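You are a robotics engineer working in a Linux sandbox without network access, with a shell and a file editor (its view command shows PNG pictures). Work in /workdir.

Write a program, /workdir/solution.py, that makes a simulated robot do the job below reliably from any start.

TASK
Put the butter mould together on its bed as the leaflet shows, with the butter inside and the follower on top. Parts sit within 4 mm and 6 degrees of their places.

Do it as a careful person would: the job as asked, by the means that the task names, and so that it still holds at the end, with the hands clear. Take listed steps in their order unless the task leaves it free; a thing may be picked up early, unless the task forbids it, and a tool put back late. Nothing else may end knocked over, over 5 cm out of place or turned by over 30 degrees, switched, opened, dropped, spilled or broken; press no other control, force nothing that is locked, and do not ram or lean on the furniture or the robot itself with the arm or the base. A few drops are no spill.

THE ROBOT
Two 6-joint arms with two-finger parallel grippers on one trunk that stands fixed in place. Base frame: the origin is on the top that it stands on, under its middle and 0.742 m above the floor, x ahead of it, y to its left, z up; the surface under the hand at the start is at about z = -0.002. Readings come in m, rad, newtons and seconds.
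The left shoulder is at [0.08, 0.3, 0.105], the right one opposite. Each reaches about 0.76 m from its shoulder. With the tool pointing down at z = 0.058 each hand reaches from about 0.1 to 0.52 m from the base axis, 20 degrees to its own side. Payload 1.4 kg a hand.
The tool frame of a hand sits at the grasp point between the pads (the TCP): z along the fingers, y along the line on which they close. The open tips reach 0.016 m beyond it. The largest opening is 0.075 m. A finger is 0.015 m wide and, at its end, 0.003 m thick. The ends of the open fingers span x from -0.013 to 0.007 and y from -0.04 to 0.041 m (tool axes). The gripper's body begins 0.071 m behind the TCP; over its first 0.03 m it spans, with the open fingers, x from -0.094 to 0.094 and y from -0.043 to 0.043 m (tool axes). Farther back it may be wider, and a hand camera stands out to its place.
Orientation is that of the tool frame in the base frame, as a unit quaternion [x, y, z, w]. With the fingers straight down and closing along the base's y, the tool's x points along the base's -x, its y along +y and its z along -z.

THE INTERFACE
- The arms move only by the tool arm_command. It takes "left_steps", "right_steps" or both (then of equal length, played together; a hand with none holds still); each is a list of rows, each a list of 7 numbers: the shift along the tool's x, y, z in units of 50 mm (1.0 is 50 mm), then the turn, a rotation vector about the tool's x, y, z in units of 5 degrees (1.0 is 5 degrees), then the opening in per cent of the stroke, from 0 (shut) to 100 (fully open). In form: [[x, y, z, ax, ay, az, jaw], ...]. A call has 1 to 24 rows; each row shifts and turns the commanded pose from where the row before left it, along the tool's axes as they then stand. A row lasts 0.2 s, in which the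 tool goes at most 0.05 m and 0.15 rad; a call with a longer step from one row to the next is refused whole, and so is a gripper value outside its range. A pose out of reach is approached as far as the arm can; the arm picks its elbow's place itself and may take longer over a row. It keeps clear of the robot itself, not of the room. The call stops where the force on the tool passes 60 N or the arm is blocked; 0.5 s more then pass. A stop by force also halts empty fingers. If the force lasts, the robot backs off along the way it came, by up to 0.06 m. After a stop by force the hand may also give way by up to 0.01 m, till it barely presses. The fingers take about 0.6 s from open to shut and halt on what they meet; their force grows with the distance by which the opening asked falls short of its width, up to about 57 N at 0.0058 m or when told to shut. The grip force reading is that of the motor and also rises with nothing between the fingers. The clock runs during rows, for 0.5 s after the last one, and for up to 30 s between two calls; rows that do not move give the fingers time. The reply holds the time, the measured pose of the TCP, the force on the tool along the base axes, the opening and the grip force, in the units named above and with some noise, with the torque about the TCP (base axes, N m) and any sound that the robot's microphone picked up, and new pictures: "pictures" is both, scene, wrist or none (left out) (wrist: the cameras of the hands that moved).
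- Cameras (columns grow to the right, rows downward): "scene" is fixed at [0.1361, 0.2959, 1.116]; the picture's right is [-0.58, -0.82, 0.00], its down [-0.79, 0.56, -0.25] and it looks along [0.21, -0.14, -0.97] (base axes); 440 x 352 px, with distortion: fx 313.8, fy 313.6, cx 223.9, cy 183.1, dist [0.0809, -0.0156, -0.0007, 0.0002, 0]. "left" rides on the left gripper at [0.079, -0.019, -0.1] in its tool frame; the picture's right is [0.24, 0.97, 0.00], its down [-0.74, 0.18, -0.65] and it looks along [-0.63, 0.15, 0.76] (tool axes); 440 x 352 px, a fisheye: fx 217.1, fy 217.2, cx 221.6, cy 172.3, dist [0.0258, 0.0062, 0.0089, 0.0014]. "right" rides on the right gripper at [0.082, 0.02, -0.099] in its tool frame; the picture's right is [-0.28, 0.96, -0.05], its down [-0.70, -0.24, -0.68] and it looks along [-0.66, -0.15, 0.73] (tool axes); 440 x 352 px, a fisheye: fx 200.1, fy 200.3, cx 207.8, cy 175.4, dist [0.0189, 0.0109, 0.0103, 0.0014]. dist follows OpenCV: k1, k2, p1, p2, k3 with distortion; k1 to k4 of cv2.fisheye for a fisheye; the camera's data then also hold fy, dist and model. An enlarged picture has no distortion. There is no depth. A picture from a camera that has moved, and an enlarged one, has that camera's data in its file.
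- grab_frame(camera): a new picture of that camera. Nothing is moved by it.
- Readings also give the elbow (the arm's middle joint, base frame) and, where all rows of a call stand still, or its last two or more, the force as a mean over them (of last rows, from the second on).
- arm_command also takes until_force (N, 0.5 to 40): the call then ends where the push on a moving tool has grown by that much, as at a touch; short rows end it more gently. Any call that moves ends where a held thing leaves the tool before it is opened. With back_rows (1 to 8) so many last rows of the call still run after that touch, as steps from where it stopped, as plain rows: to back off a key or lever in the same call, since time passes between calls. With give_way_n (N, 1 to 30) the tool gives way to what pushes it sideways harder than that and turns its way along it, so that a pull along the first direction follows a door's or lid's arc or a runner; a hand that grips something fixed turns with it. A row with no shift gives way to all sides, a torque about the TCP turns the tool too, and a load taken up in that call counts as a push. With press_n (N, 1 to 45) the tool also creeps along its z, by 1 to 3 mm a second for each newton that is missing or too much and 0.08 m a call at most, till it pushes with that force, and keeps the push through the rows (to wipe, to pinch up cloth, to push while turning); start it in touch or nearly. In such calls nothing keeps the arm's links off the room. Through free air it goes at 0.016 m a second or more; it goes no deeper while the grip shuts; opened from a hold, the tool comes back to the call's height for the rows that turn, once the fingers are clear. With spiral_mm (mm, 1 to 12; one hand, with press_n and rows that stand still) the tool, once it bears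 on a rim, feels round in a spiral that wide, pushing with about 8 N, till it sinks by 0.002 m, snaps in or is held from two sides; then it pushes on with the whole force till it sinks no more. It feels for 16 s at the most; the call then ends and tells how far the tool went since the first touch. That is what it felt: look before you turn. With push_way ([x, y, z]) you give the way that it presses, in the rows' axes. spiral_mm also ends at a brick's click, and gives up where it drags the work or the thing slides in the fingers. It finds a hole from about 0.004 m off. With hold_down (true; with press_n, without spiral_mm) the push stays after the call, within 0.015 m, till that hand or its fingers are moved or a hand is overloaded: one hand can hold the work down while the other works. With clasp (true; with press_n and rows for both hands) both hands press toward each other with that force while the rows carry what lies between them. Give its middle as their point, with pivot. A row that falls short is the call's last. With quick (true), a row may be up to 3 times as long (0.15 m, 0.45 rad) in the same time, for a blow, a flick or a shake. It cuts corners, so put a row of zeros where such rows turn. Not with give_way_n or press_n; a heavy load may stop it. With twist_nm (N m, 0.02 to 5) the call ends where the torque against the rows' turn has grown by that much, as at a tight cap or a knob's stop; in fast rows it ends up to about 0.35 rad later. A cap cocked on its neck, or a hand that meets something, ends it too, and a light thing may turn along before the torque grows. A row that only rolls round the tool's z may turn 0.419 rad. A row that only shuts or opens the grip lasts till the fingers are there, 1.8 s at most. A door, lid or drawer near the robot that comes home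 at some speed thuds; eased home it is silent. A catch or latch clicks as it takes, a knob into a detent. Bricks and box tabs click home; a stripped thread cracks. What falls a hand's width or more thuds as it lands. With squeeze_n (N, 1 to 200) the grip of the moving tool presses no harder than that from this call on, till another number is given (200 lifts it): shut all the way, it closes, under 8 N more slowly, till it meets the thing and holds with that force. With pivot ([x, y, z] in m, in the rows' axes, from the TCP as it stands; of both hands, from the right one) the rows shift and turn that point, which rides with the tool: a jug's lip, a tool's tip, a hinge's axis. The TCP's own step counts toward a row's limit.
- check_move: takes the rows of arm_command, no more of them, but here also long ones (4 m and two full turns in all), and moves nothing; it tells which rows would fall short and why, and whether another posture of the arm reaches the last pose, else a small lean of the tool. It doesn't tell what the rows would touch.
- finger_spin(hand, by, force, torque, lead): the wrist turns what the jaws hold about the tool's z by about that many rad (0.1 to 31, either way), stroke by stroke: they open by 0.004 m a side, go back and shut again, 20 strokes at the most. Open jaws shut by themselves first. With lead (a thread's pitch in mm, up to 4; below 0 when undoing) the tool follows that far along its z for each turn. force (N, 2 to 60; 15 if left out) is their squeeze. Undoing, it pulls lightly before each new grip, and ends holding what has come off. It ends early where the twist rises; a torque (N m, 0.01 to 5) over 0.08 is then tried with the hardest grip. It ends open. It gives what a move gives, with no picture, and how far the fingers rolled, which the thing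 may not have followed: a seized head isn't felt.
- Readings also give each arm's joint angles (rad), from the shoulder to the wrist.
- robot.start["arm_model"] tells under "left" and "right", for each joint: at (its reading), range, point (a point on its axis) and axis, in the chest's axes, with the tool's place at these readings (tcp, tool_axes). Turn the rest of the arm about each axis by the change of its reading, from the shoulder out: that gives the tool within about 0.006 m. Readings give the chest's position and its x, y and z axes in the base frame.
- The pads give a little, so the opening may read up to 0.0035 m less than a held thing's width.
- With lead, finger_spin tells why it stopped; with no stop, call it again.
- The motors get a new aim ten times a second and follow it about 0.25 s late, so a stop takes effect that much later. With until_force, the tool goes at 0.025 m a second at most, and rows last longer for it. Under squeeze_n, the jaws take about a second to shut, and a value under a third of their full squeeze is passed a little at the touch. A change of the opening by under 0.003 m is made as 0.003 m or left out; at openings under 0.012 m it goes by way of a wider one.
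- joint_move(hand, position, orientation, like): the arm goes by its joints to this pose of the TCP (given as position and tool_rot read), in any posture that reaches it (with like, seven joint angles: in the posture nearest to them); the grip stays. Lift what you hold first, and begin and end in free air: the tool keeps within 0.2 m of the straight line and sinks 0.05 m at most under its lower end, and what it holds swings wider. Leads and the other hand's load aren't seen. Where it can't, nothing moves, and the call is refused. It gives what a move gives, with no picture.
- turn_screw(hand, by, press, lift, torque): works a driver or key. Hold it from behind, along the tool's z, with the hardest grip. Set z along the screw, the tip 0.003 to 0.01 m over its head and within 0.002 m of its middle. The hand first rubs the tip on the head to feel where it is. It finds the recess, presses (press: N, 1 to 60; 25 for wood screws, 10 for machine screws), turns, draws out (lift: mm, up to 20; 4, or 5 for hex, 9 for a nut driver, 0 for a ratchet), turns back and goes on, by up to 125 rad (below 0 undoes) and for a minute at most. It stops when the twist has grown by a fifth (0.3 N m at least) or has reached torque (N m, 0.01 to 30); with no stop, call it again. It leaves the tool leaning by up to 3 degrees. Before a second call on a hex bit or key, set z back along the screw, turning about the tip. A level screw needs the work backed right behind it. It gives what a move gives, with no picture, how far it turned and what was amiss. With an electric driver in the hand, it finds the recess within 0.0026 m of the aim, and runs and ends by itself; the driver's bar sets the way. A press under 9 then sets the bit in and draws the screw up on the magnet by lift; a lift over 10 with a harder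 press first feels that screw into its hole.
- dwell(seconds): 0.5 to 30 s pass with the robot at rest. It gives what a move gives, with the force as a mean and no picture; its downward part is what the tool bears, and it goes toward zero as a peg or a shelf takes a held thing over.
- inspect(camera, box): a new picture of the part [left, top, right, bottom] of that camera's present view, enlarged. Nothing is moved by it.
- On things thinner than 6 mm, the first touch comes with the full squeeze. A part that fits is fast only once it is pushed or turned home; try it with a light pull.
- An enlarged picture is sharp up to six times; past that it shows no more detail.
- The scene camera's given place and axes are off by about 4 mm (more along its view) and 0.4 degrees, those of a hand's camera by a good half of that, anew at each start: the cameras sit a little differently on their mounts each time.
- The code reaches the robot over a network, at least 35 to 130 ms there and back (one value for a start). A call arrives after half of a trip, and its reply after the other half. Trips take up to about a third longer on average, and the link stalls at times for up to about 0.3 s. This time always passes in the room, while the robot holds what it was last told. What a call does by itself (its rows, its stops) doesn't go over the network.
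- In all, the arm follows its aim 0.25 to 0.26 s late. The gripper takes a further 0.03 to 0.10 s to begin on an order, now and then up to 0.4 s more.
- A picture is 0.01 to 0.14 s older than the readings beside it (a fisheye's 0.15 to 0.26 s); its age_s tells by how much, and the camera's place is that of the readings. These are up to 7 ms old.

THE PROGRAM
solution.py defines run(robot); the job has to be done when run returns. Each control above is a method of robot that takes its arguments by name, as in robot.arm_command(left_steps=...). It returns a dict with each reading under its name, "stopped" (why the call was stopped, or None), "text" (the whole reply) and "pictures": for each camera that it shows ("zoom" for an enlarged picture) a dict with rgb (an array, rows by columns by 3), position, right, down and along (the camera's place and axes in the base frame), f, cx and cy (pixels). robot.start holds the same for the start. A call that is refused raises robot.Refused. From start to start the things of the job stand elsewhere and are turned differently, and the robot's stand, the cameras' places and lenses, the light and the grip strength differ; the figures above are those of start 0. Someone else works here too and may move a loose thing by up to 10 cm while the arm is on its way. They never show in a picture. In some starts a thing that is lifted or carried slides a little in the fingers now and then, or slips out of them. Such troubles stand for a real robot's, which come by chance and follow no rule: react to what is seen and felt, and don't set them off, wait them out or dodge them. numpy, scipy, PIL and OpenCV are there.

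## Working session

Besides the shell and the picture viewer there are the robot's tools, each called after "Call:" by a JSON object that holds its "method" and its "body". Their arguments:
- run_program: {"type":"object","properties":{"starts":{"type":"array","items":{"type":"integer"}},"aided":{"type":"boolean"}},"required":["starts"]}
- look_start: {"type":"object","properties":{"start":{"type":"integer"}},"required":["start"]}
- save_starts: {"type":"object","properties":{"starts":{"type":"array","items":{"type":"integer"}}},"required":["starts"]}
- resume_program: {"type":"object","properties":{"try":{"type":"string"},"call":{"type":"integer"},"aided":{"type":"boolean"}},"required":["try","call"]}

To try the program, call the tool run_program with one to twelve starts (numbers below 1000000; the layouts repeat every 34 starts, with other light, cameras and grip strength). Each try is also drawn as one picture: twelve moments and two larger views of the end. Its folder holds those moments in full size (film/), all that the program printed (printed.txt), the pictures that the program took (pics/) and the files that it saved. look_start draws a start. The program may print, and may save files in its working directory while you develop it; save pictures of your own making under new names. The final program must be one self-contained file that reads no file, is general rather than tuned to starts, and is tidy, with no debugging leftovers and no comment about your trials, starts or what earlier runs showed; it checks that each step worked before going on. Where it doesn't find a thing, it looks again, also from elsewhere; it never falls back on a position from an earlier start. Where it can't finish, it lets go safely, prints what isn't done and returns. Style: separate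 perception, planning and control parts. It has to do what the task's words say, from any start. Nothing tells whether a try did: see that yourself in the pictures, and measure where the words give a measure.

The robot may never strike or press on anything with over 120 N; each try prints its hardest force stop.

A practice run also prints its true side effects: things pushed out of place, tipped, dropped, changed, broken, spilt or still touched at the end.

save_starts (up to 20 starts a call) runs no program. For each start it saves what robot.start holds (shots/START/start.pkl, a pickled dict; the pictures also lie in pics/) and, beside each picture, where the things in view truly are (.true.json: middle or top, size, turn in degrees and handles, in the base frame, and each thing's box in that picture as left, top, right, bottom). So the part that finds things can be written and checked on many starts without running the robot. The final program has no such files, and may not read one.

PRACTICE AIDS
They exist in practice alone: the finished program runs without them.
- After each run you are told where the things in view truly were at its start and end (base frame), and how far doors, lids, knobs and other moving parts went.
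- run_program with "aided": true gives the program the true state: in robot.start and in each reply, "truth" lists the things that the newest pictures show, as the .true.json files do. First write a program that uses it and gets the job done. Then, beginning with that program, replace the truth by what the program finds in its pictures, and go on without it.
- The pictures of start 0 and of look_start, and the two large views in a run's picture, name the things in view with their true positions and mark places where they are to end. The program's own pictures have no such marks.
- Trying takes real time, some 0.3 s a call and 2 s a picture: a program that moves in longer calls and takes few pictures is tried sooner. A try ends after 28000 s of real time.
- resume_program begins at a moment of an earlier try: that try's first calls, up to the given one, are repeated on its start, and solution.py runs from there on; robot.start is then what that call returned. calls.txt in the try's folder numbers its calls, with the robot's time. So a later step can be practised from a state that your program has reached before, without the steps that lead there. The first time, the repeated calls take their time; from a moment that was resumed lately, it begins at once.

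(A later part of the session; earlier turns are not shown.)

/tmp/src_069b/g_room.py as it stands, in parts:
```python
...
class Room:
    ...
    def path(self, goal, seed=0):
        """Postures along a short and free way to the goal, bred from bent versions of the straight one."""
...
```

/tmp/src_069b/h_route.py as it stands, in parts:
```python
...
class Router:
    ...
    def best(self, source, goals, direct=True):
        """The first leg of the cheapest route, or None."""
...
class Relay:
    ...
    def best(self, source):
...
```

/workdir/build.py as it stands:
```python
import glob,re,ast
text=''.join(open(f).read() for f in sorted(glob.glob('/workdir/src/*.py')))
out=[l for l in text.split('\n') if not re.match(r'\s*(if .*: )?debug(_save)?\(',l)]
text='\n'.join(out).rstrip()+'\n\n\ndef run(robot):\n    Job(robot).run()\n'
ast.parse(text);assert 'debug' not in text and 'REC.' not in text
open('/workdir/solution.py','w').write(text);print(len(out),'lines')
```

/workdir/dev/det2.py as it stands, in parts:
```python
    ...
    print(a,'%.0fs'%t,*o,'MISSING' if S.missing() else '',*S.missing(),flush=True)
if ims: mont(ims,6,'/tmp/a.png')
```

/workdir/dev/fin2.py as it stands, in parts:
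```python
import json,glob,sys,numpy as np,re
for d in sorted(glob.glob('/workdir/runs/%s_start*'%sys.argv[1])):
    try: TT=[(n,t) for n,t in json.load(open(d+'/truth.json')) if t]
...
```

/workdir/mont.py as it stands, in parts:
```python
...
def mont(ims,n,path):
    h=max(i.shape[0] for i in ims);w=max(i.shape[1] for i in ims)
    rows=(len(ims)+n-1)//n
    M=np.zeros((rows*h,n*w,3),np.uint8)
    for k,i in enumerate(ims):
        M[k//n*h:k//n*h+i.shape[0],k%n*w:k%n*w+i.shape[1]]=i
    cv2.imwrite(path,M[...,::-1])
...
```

View /workdir/runs/069_start613/film.png

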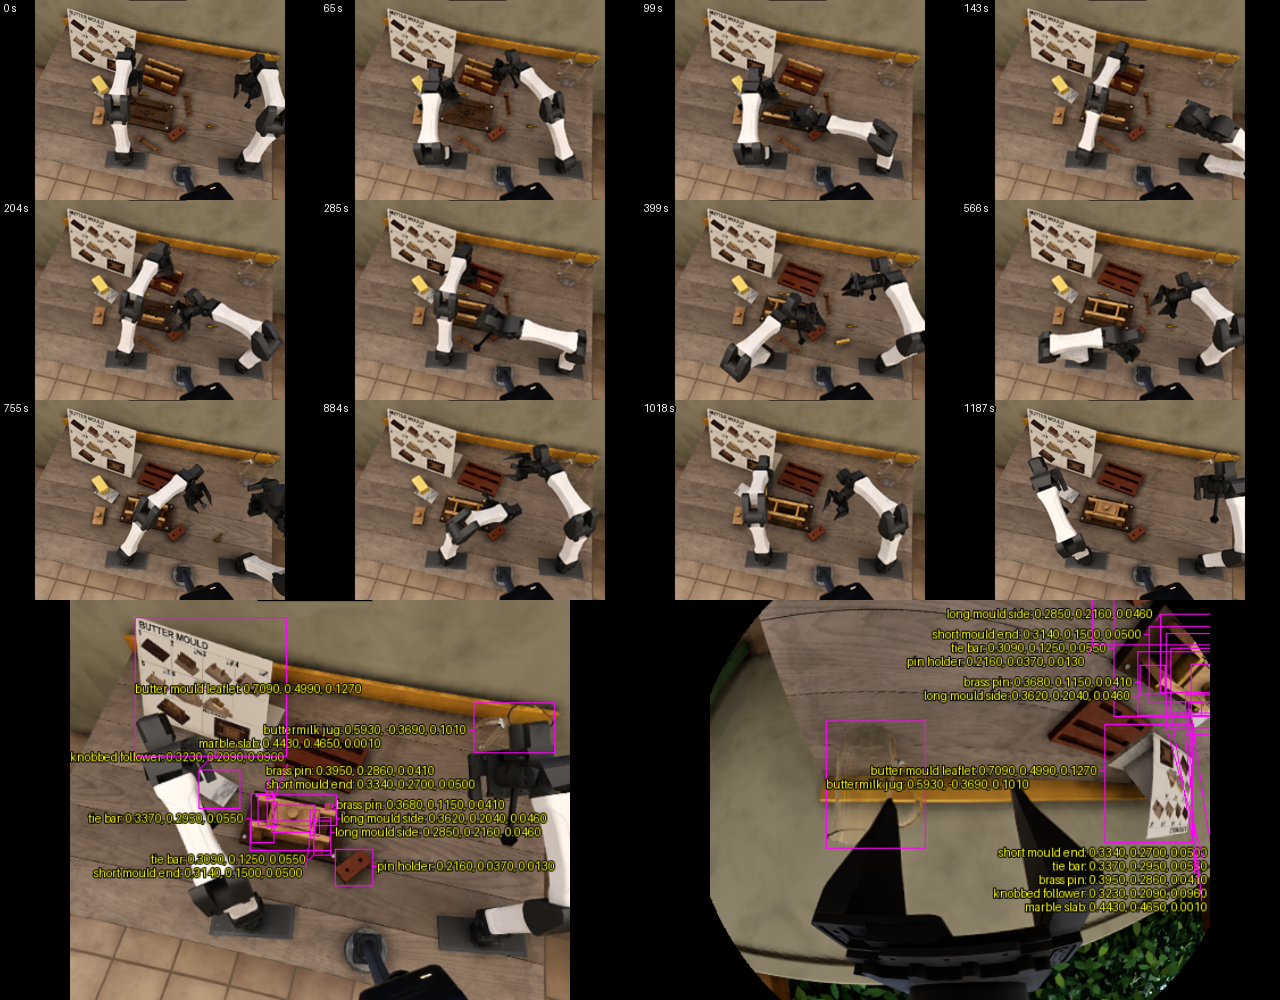

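```bash
cd /workdir && cat > dev/chk.py <<'EOF'
# stdin rows: start, then x y z yaw (mm, deg) of side side end end bar bar pin pin follower [butter]
import sys,numpy as np,itertools
M=np.array([(0,-37,25),(0,37,25),(-58,0,29),(58,0,29),(-82,0,33.6),(82,0,33.6),(-82,55,19.6),(82,55,19.6),(0,0,72.5),(0,0,23)])
N='side side end end bar bar pin pin fol butter'.split()
for l in sys.stdin:
    v=l.replace(',',' ').split()
    if not v: continue
    P=np.array(v[1:],float).reshape(-1,4);best=None
    for sw in itertools.product((0,1),repeat=4):
        Q=P[[2*i+(k^s) for i,s in enumerate(sw) for k in (0,1)]+list(range(8,len(P)))]
        m=M[:len(P),0]+1j*M[:len(P),1];q=Q[:,0]+1j*Q[:,1]
        a,b=np.linalg.lstsq(np.c_[m,np.ones(len(m))][:8],q[:8],rcond=None)[0]
        dz=Q[:,2]-abs(a)*M[:len(P),2];dz-=dz[:2].mean();e=np.hypot(abs(q-a*m-b),dz)
        if best is None or e.sum()<best[0].sum(): best=e,(Q[:,3]-np.degrees(np.angle(a))+45)%90-45,dz
    e,y,dz=best;y[6:8]=0
    print(v[0],'worst %.1f mm (%s), %.1f deg; follower height %+.1f'%(e[:9].max(),N[e[:9].argmax()],abs(y).max(),dz[8]),'butter %.1f'%e[9] if len(e)>9 else '')
EOF
python dev/chk.py <<'EOF'
612 344 258 44 -129, 401 212 44 51, 409 279 48 -40, 336 190 48 140, 320 173 53 -129, 424 298 53 -130, 364 138 39 0, 466 262 39 0, 373 236 91 51
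613 285 216 46 -99, 362 204 46 81, 334 270 50 171, 314 150 50 171, 309 125 55 -100, 337 295 55 -99, 368 115 41 0, 395 286 41 0, 323 209 96 81
614 419 91 46 -177, 424 12 46 3, 483 55 51 94, 359 47 51 -87, 509 57 56 -177, 333 48 56 -177, 337 -12 41 0, 511 -3 41 0, 422 51 97 3
615 244 140 42 -105, 320 121 42 75, 298 189 46 -15, 267 72 46 165, 260 47 51 -104, 304 214 51 -105, 361 199 37 0, 318 33 37 0, 282 130 92 -105, 279 130 40 76
616 310 224 43 -138, 359 170 43 42, 293 158 47 -47, 377 235 47 -48, 394 251 52 -137, 275 142 52 -138, 312 101 38 0, 431 210 38 0, 334 197 90 -138
617 254 -38 39 -87, 329 -35 39 93, 289 23 43 -178, 294 -96 43 2, 288 46 48 -88, 294 -120 48 -88, 351 -117 34 0, 345 48 34 0, 291 -37 87 92, 293 -39 37 -90
618 299 167 44 -126, 354 127 44 54, 358 190 47 -36, 295 103 47 -37, 371 208 52 -125, 282 85 52 -125, 413 179 39 0, 324 55 39 0, 326 147 88 -126
619 267 -27 39 -90, 337 -27 39 90, 301 28 43 -179, 301 -82 43 1, 300 50 48 -90, 301 -104 48 -90, 354 -105 35 0, 353 50 35 0, 301 -29 84 -89
620 244 180 38 -127, 300 139 38 53, 240 116 42 143, 305 203 42 -37, 317 221 46 -126, 224 99 46 -127, 266 67 33 0, 359 190 33 0, 273 159 82 53
621 293 164 39 -137, 341 113 39 43, 358 176 43 -47, 277 101 43 -46, 260 86 48 -138, 374 192 48 -137, 410 153 35 0, 296 46 35 0, 318 139 85 -137
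EOF
ls runs/069_start612/pics | tail -12; cat mont.py
```

```text
612 worst 1.3 mm (bar), 0.5 deg; follower height +0.0 
613 worst 1.2 mm (pin), 0.8 deg; follower height -0.1 
614 worst 1.5 mm (bar), 0.9 deg; follower height +0.2 
615 worst 1.5 mm (pin), 0.6 deg; follower height +0.0 butter 3.5
616 worst 1.0 mm (pin), 0.6 deg; follower height +0.2 
617 worst 1.1 mm (pin), 2.2 deg; follower height -0.2 butter 2.8
618 worst 0.8 mm (end), 1.2 deg; follower height -0.1 
619 worst 1.9 mm (fol), 0.8 deg; follower height +0.1 
620 worst 1.6 mm (fol), 1.1 deg; follower height -0.5 
621 worst 1.5 mm (pin), 1.0 deg; follower height +0.8 
984_zoom.json
984_zoom.png
985_zoom.json
985_zoom.png
986_left.json
986_left.png
988_zoom.json
988_zoom.png
989_zoom.json
989_zoom.png
990_zoom.json
990_zoom.png
import pickle,numpy as np,cv2,sys
def mont(ims,n,path):
    h=max(i.shape[0] for i in ims);w=max(i.shape[1] for i in ims)
    rows=(len(ims)+n-1)//n
    M=np.zeros((rows*h,n*w,3),np.uint8)
    for k,i in enumerate(ims):
        M[k//n*h:k//n*h+i.shape[0],k%n*w:k%n*w+i.shape[1]]=i
    cv2.imwrite(path,M[...,::-1])
if __name__=='__main__':
    ims=[]
    for s in range(34):
        d=pickle.load(open(f'shots/{s}/start.pkl','rb'))
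        p=d['pictures']['scene']
        im=p['rgb'].copy();cv2.putText(im,str(s),(5,25),0,0.9,(255,0,255),2)
        ims.append(im)
        print(s,p['position'],p['along'],p['f'],p['rgb'].shape,d['left_position'],d['right_position'],d['pictures']['left']['f'],d['pictures']['left']['model'])
    for k in range(3): mont(ims[k*12:k*12+12],4,f'/tmp/m{k}.png')
```

```bash
cd /workdir && cat > dev/endv.py <<'EOF'
import sys,glob,cv2,re,os
sys.path.insert(0,'/workdir');from mont import mont
ims=[];ls=[]
for d in sorted(glob.glob('/workdir/runs/%s_start*'%sys.argv[1])):
    z=sorted(glob.glob(d+'/pics/*_zoom.png'),key=lambda f:int(os.path.basename(f).split('_')[0]))
    im=cv2.imread(z[-2])[...,::-1];k=min(380/im.shape[1],300/im.shape[0]);im=cv2.resize(im,None,fx=k,fy=k,interpolation=cv2.INTER_AREA);cv2.putText(im,d.split('start')[1],(5,22),0,0.7,(0,255,255),2);ims.append(im)
    im=cv2.imread(sorted(glob.glob(d+'/film/*'))[-1])[...,::-1];h,w=im.shape[:2];ls.append(cv2.resize(im[:h//2,:w//2],(380,304),interpolation=cv2.INTER_CUBIC))
mont(ims,4,'/tmp/a.png');mont(ls,4,'/tmp/b.png')
EOF
python dev/endv.py 069
```

```text
(no output)
```

View /tmp/a.png

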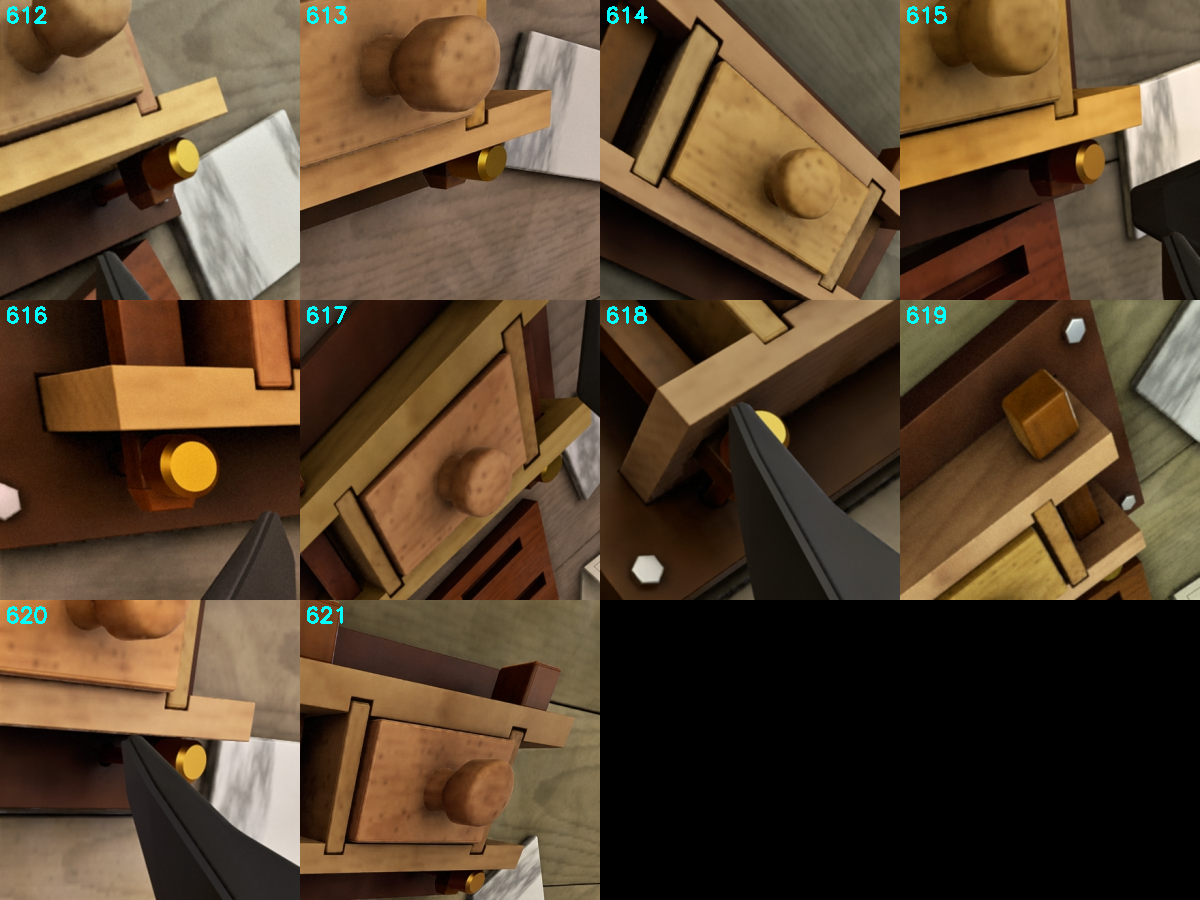

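View /tmp/b.png

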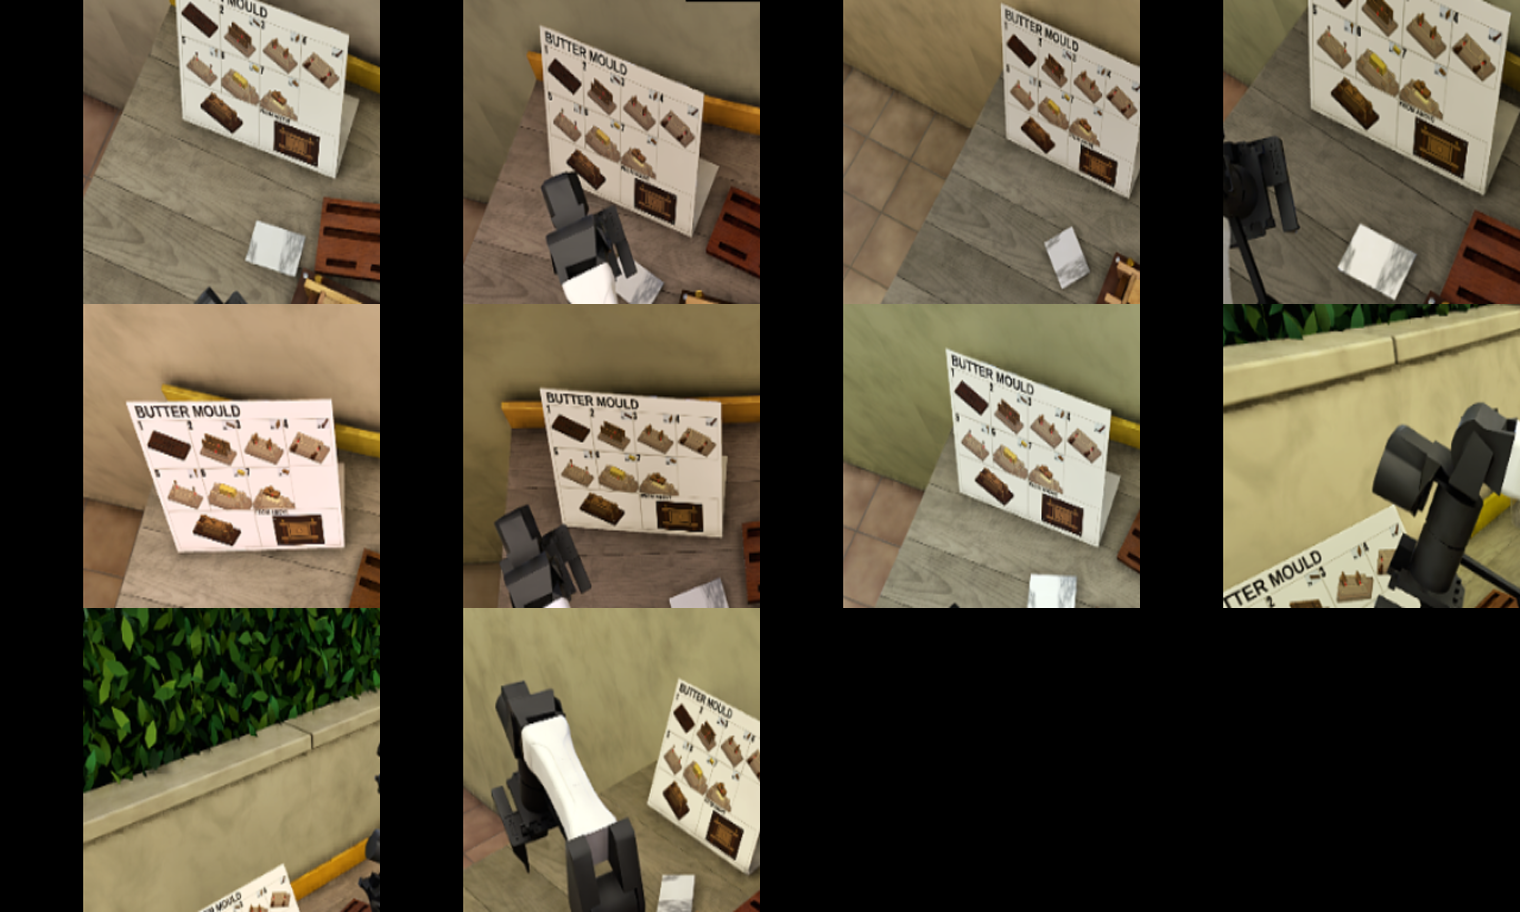

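```bash
cd /workdir && cp solution.py /tmp/final_069.py && cp solution.py final_069.py.txt && rm -rf runs/069*/pics; for r in 067_start525 066_start502 066_start489; do grep -n -B12 -A3 "placed butter" runs/$r/log.txt | grep -v -E "marks|aim" | cut -c1-170 | tail -9; grep -E "LEG butter|pinch|shut" runs/$r/log.txt | tail -7 | cut -c1-200; done; sed -n 824,833p runs/067_start525/calls.txt
```

```text
1005-824 1681 steer [-0.06 -0.90 -0.67 -0.05 0.03 -0.02] [0.14 -0.34 -0.97 0.09 0.01 0.01]
1006-824 1681 ease 1 2 [-0.06 -0.90 -0.67 -0.05 0.03 -0.02] [0.14 -0.34 -0.97 0.09 0.01 0.01] [0.10 -1.00 -2.50]
1007-825 1682 steer [0.02 0.86 0.14 0.05 0.14 0.11] [0.14 -0.04 -0.92 0.11 0.06 0.05]
1008-825 1682 ease 2 2 [0.02 0.86 0.14 0.05 0.14 0.11] [0.14 -0.04 -0.92 0.11 0.06 0.05] [-0.40 0.20 -2.30]
1009-826 1683 steer [0.50 -0.20 -0.40 0.10 -0.23 0.13] [0.18 -0.07 -0.14 0.04 -0.08 0.05]
1012-829 1687 look butter held 3 0.50 267 0.76 0.93 all 0.53 body [-0.02 -0.01 0.09 -0.09 -0.01 0.01] hand [-0.03 0.57 0.22 -0.08 0.02 -0.06]
1013:829 1687 placed butter True [0.39 0.18 0.11] 0.19
1014-831 1691 steer [-1.62 -0.34 -3.07 0.33 0.96 0.39] [-1.44 -0.40 -3.20 0.36 0.88 0.43]
1015-831 1691 glide [-1.62 -0.34 -3.07 0.33 0.96 0.39] [-1.44 -0.40 -3.20 0.36 0.88 0.43] [0.60 0.50 -0.20]
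775 1622 pinch 49.31 3.25 46.90 4.85
790 1636 pinch 49.06 3.08 46.90 4.97
805 1649 pinch 49.09 3.09 46.90 5.40
807 1651 shut 46.90 4.70
850 1713 shut 26.70 54.90
929 1834 shut 74.90 0.00
931 1835 shut 74.60 0.10
1032-833 1990 ease 2 3 [-0.01 0.05 1.12 -0.07 -0.33 -0.23] [-0.70 0.50 0.84 0.02 -0.17 -0.17] [1.00 0.20 -2.40]
1033-834 1991 steer [0.78 -0.46 -0.53 -0.14 -0.24 -0.12] [-0.43 0.34 0.65 -0.03 -0.25 -0.21]
1034-835 1992 steer [0.08 0.24 -0.53 0.02 -0.06 -0.03] [-0.40 0.42 0.47 -0.02 -0.27 -0.23]
1035-835 1992 ease 3 3 [0.08 0.24 -0.53 0.02 -0.06 -0.03] [-0.40 0.42 0.47 -0.02 -0.27 -0.23] [0.80 -0.50 -2.70]
1036-836 1994 steer [0.00 0.00 0.00 0.00 0.00 0.00] [0.00 0.00 0.00 0.00 0.00 0.00]
1039-840 2000 look butter held 4 0.56 289 0.74 0.99 all 0.54 body [0.24 0.04 0.18 0.34 -0.33 -0.24] hand [0.34 -0.10 0.25 0.09 0.05 -0.11]
1040:840 2000 placed butter True [-0.09 -0.15 0.59] 0.42
1041-842 2005 steer [-1.28 0.50 -1.37 0.07 0.49 0.09] [-0.71 0.28 -0.76 0.04 0.27 0.05]
1042-842 2005 glide [-1.28 0.50 -1.37 0.07 0.49 0.09] [-0.71 0.28 -0.76 0.04 0.27 0.05] [-0.40 0.10 0.00]
769 1896 LEG butter left 1.32 <1.8 -0.0 50.0 -0.0 -160.0 -0.0> <564.3 350.2 5.4 3.6 6.8 -113.2> <312.7 258.9 55.0 -0.0 -0.0 -128.0>
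796 1933 pinch 55.81 1.79 54.30 2.48
811 1950 pinch 55.54 3.18 53.20 5.38
813 1953 shut 53.20 5.30
859 2030 shut 30.50 60.20
939 2159 shut 74.50 0.00
941 2161 shut 75.10 0.00
1442-1239 2655 ease 1 2 [-0.66 0.07 0.26 -0.01 0.04 -0.05] [-0.37 -0.10 2.89 -0.23 -0.17 -0.23] [-0.20 0.10 -2.50]
1443-1240 2656 steer [0.40 -0.02 0.93 -0.04 -0.01 0.09] [-0.23 -0.10 3.22 -0.24 -0.18 -0.20]
1444-1241 2658 steer [0.10 -0.42 0.63 -0.04 -0.01 0.09] [-0.20 -0.25 3.43 -0.26 -0.18 -0.17]
1445-1241 2658 ease 2 2 [0.10 -0.42 0.63 -0.04 -0.01 0.09] [-0.20 -0.25 3.43 -0.26 -0.18 -0.17] [0.10 -0.30 -2.40]
1446-1242 2659 steer [-0.60 -0.20 0.70 0.05 0.15 0.04] [-0.21 -0.07 0.24 0.02 0.05 0.02]
1449-1245 2662 look butter held 3 0.69 160 0.71 0.99 all 0.62 body [-0.22 -0.04 -0.24 -0.19 0.36 0.15] hand [-0.56 0.46 -0.53 -0.18 0.00 0.10]
1450:1245 2662 placed butter True [-0.02 -0.60 -0.37] 0.55
1451-1247 2666 steer [0.16 -1.37 0.71 0.05 -0.01 -0.25] [-0.14 -0.68 0.56 0.04 0.05 -0.10]
1452-1247 2666 glide [0.16 -1.37 0.71 0.05 -0.01 -0.25] [-0.14 -0.68 0.56 0.04 0.05 -0.10] [-0.60 -0.80 -0.70]
1188 2592 pinch 54.37 2.91 52.40 4.78
1203 2606 pinch 54.54 3.18 52.40 4.97
1218 2619 pinch 54.59 3.27 52.40 5.70
1220 2622 shut 52.40 5.10
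1265 2689 shut 29.30 53.90
1346 2803 shut 75.00 0.10
1348 2804 shut 75.00 0.00
824 952.2 s arm_command
825 953.4 s arm_command
826 954.4 s arm_command
827 954.5 s grab_frame
828 954.5 s inspect
829 954.6 s inspect
830 956.7 s arm_command
831 958.5 s arm_command
832 958.6 s grab_frame
833 958.6 s inspect
```

```bash
cd /workdir && cat > dev/rel.py <<'EOF'
import numpy as np
def run(robot):
    s=robot.start
    hand=min(("left","right"),key=lambda h:s[h+"_grip_width"]);w=s[hand+"_grip_width"]
    def show(tag,r=None):
        g=robot.grab_frame(camera=hand)
        b=[x for x in g["truth"] if "butter pat" in x["name"]]
        r=r or s
        print(tag,[(x["centre"],x["yaw"],x["tilt"]) for x in b],r[hand+"_grip_width"],r[hand+"_finger_force"],r[hand+"_position"],r.get("stopped"))
    def jaws(ws,**k): return robot.arm_command(**{hand+"_steps":[[0]*6+[min(100*x/0.075,100)] for x in ws]},**k)
    show("before")
    if MODE=="A": show("open10",jaws([w+0.01]))
    if MODE=="B":
        for d in (0,0.001,0.002,0.003,0.004,0.01): show("open%g"%d,jaws([w+d]))
    if MODE=="C":
        for n in (2,1.5,1): show("sq%g"%n,jaws([0]*3,squeeze_n=n))
        show("open10",jaws([w+0.01]))
    if MODE[0]=="D":
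        for d in (float(MODE[1:])/1000,0.01): show("open%g"%d,jaws([w+d]*2))
EOF
(echo 'MODE="A"'; cat dev/rel.py) > solution.py
```

```text
(no output)
```

Call:
{"method": "resume_program", "body": {"try": "067_start525", "call": 826, "aided": true}}

```text
start 525: the program ran to its end; ended at 956 s after 3 calls; force stops 0; side effects: the hand isn't clear of bm butter; picture: runs/070_start525/film.png
truly, at the start (base frame, m): long mould side middle [0.323, -0.19, 0.03], turned 166.0 degrees; short mould end middle [0.386, -0.147, 0.026], turned -14.0 degrees; tie bar middle [0.269, 0.26, 0.006], turned -43.0 degrees; brass pin middle [0.206, -0.004, 0.001], turned -173.0 degrees; long mould side middle [0.311, -0.235, 0.03], turned 166.0 degrees; short mould end middle [0.287, -0.121, 0.026], turned -14.0 degrees; tie bar middle [0.144, -0.12, 0.006], turned -118.0 degrees; brass pin middle [0.328, 0.148, 0.001], turned 74.0 degrees; butter pat middle [0.405, 0.251, 0.016], turned -48.0 degrees; knobbed follower middle [0.541, 0.227, 0.019], turned -80.0 degrees; board holder middle [0.324, -0.184, 0.003], turned 166.0 degrees; butter mould leaflet middle [0.735, -0.262, 0.123], turned -172.0 degrees; marble slab middle [0.601, -0.04, -0.002], turned -129.0 degrees; pin holder middle [0.1, 0.12, 0.01], turned -167.0 degrees
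truly, at the end (base frame, m): long mould side middle [0.344, 0.096, 0.038], turned 178.0 degrees; short mould end middle [0.288, 0.064, 0.042], turned 88.0 degrees; tie bar middle [0.266, 0.065, 0.047], turned 178.0 degrees; long mould side middle [0.341, 0.027, 0.038], turned -2.0 degrees; short mould end middle [0.396, 0.059, 0.042], turned -93.0 degrees; tie bar middle [0.418, 0.058, 0.047], turned 178.0 degrees; brass pin middle [0.264, 0.013, 0.034], turned -171.0 degrees; butter pat middle [0.34, 0.06, 0.036], turned -3.0 degrees; knobbed follower middle [0.541, 0.227, 0.019], turned -80.0 degrees; pin holder middle [0.1, 0.12, 0.01], turned -167.0 degrees; board holder middle [0.324, -0.185, 0.003], turned 166.0 degrees; marble slab middle [0.601, -0.04, -0.002], turned -129.0 degrees
before [([0.342, 0.062, 0.069], -3.0, 0)] 0.0469 5.4 [0.3384, 0.071, 0.0867] None
open10 [([0.34, 0.06, 0.036], -3.0, 0)] 0.0568 0.0 [0.3391, 0.0706, 0.0862] None
```

```bash
cd /workdir && (echo 'MODE="B"'; cat dev/rel.py) > solution.py
```

```text
(no output)
```

Call:
{"method": "resume_program", "body": {"try": "067_start525", "call": 826, "aided": true}}

```text
start 525: the program ran to its end; ended at 960 s after 13 calls; force stops 0; side effects: the hand isn't clear of bm side1; picture: runs/071_start525/film.png
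truly, at the start (base frame, m): long mould side middle [0.323, -0.19, 0.03], turned 166.0 degrees; short mould end middle [0.386, -0.147, 0.026], turned -14.0 degrees; tie bar middle [0.269, 0.26, 0.006], turned -43.0 degrees; brass pin middle [0.206, -0.004, 0.001], turned -173.0 degrees; long mould side middle [0.311, -0.235, 0.03], turned 166.0 degrees; short mould end middle [0.287, -0.121, 0.026], turned -14.0 degrees; tie bar middle [0.144, -0.12, 0.006], turned -118.0 degrees; brass pin middle [0.328, 0.148, 0.001], turned 74.0 degrees; butter pat middle [0.405, 0.251, 0.016], turned -48.0 degrees; knobbed follower middle [0.541, 0.227, 0.019], turned -80.0 degrees; board holder middle [0.324, -0.184, 0.003], turned 166.0 degrees; butter mould leaflet middle [0.735, -0.262, 0.123], turned -172.0 degrees; marble slab middle [0.601, -0.04, -0.002], turned -129.0 degrees; pin holder middle [0.1, 0.12, 0.01], turned -167.0 degrees
truly, at the end (base frame, m): long mould side middle [0.344, 0.096, 0.038], turned 178.0 degrees; short mould end middle [0.288, 0.064, 0.042], turned 88.0 degrees; tie bar middle [0.266, 0.065, 0.047], turned 178.0 degrees; brass pin middle [0.417, 0.007, 0.034], turned 32.0 degrees; long mould side middle [0.341, 0.027, 0.038], turned -2.0 degrees; short mould end middle [0.396, 0.059, 0.042], turned -93.0 degrees; tie bar middle [0.418, 0.058, 0.047], turned 178.0 degrees; brass pin middle [0.264, 0.013, 0.034], turned -171.0 degrees; butter pat middle [0.34, 0.059, 0.036], turned -2.0 degrees; knobbed follower middle [0.541, 0.227, 0.019], turned -80.0 degrees; board holder middle [0.324, -0.185, 0.003], turned 166.0 degrees; pin holder middle [0.1, 0.12, 0.01], turned -167.0 degrees; marble slab middle [0.601, -0.04, -0.002],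 turned -129.0 degrees
before [([0.342, 0.062, 0.069], -3.0, 0)] 0.0469 5.4 [0.3384, 0.071, 0.0867] None
open0 [([0.342, 0.062, 0.069], -3.0, 0)] 0.0469 5.7 [0.3387, 0.0714, 0.0865] None
open0.001 [([0.342, 0.062, 0.069], -3.0, 0)] 0.0469 5.1 [0.3387, 0.0714, 0.0865] None
open0.002 [([0.34, 0.059, 0.036], -2.0, 0)] 0.0498 0.0 [0.3392, 0.0708, 0.0864] None
open0.003 [([0.34, 0.059, 0.036], -2.0, 0)] 0.0498 0.0 [0.3392, 0.0708, 0.0864] None
open0.004 [([0.34, 0.059, 0.036], -2.0, 0)] 0.0498 0.1 [0.3392, 0.0708, 0.0864] None
open0.01 [([0.34, 0.059, 0.036], -2.0, 0)] 0.0568 0.0 [0.3417, 0.0691, 0.0911] None
```

```bash
cd /workdir && (echo 'MODE="C"'; cat dev/rel.py) > solution.py
```

```text
(no output)
```

Call:
{"method": "resume_program", "body": {"try": "067_start525", "call": 826, "aided": true}}

```text
start 525: the program ran to its end; ended at 959 s after 9 calls; force stops 0; side effects: the hand isn't clear of bm butter; picture: runs/072_start525/film.png
truly, at the start (base frame, m): long mould side middle [0.323, -0.19, 0.03], turned 166.0 degrees; short mould end middle [0.386, -0.147, 0.026], turned -14.0 degrees; tie bar middle [0.269, 0.26, 0.006], turned -43.0 degrees; brass pin middle [0.206, -0.004, 0.001], turned -173.0 degrees; long mould side middle [0.311, -0.235, 0.03], turned 166.0 degrees; short mould end middle [0.287, -0.121, 0.026], turned -14.0 degrees; tie bar middle [0.144, -0.12, 0.006], turned -118.0 degrees; brass pin middle [0.328, 0.148, 0.001], turned 74.0 degrees; butter pat middle [0.405, 0.251, 0.016], turned -48.0 degrees; knobbed follower middle [0.541, 0.227, 0.019], turned -80.0 degrees; board holder middle [0.324, -0.184, 0.003], turned 166.0 degrees; butter mould leaflet middle [0.735, -0.262, 0.123], turned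 -172.0 degrees; marble slab middle [0.601, -0.04, -0.002], turned -129.0 degrees; pin holder middle [0.1, 0.12, 0.01], turned -167.0 degrees
truly, at the end (base frame, m): long mould side middle [0.344, 0.096, 0.038], turned 178.0 degrees; short mould end middle [0.288, 0.064, 0.042], turned 88.0 degrees; tie bar middle [0.266, 0.065, 0.047], turned 178.0 degrees; long mould side middle [0.341, 0.027, 0.038], turned -2.0 degrees; short mould end middle [0.396, 0.059, 0.042], turned -93.0 degrees; tie bar middle [0.418, 0.058, 0.047], turned 178.0 degrees; brass pin middle [0.264, 0.013, 0.034], turned -171.0 degrees; butter pat middle [0.339, 0.059, 0.036], turned -3.0 degrees; knobbed follower middle [0.541, 0.227, 0.019], turned -80.0 degrees; pin holder middle [0.1, 0.12, 0.01], turned -167.0 degrees; board holder middle [0.324, -0.185, 0.003], turned 166.0 degrees; marble slab middle [0.601, -0.04, -0.002], turned -129.0 degrees
before [([0.342, 0.062, 0.069], -3.0, 0)] 0.0469 5.4 [0.3384, 0.071, 0.0867] None
sq2 [([0.342, 0.062, 0.069], -3.0, 0)] 0.0469 5.7 [0.3387, 0.0714, 0.0865] None
sq1.5 [([0.342, 0.062, 0.069], -3.0, 0)] 0.0469 5.1 [0.3387, 0.0714, 0.0865] None
sq1 [([0.342, 0.062, 0.069], -3.0, 0)] 0.0469 5.4 [0.3387, 0.0714, 0.0865] None
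open10 [([0.339, 0.059, 0.036], -3.0, 0)] 0.0568 0.0 [0.3392, 0.0707, 0.0867] None
```

```bash
cd /workdir && python build.py && cmp solution.py /tmp/final_069.py && echo identical; rm -rf runs/07[0-2]*/pics; df -h . | tail -1
```

```text
3279 lines
identical
/dev/vda        252G   51G   31G  63% /
```

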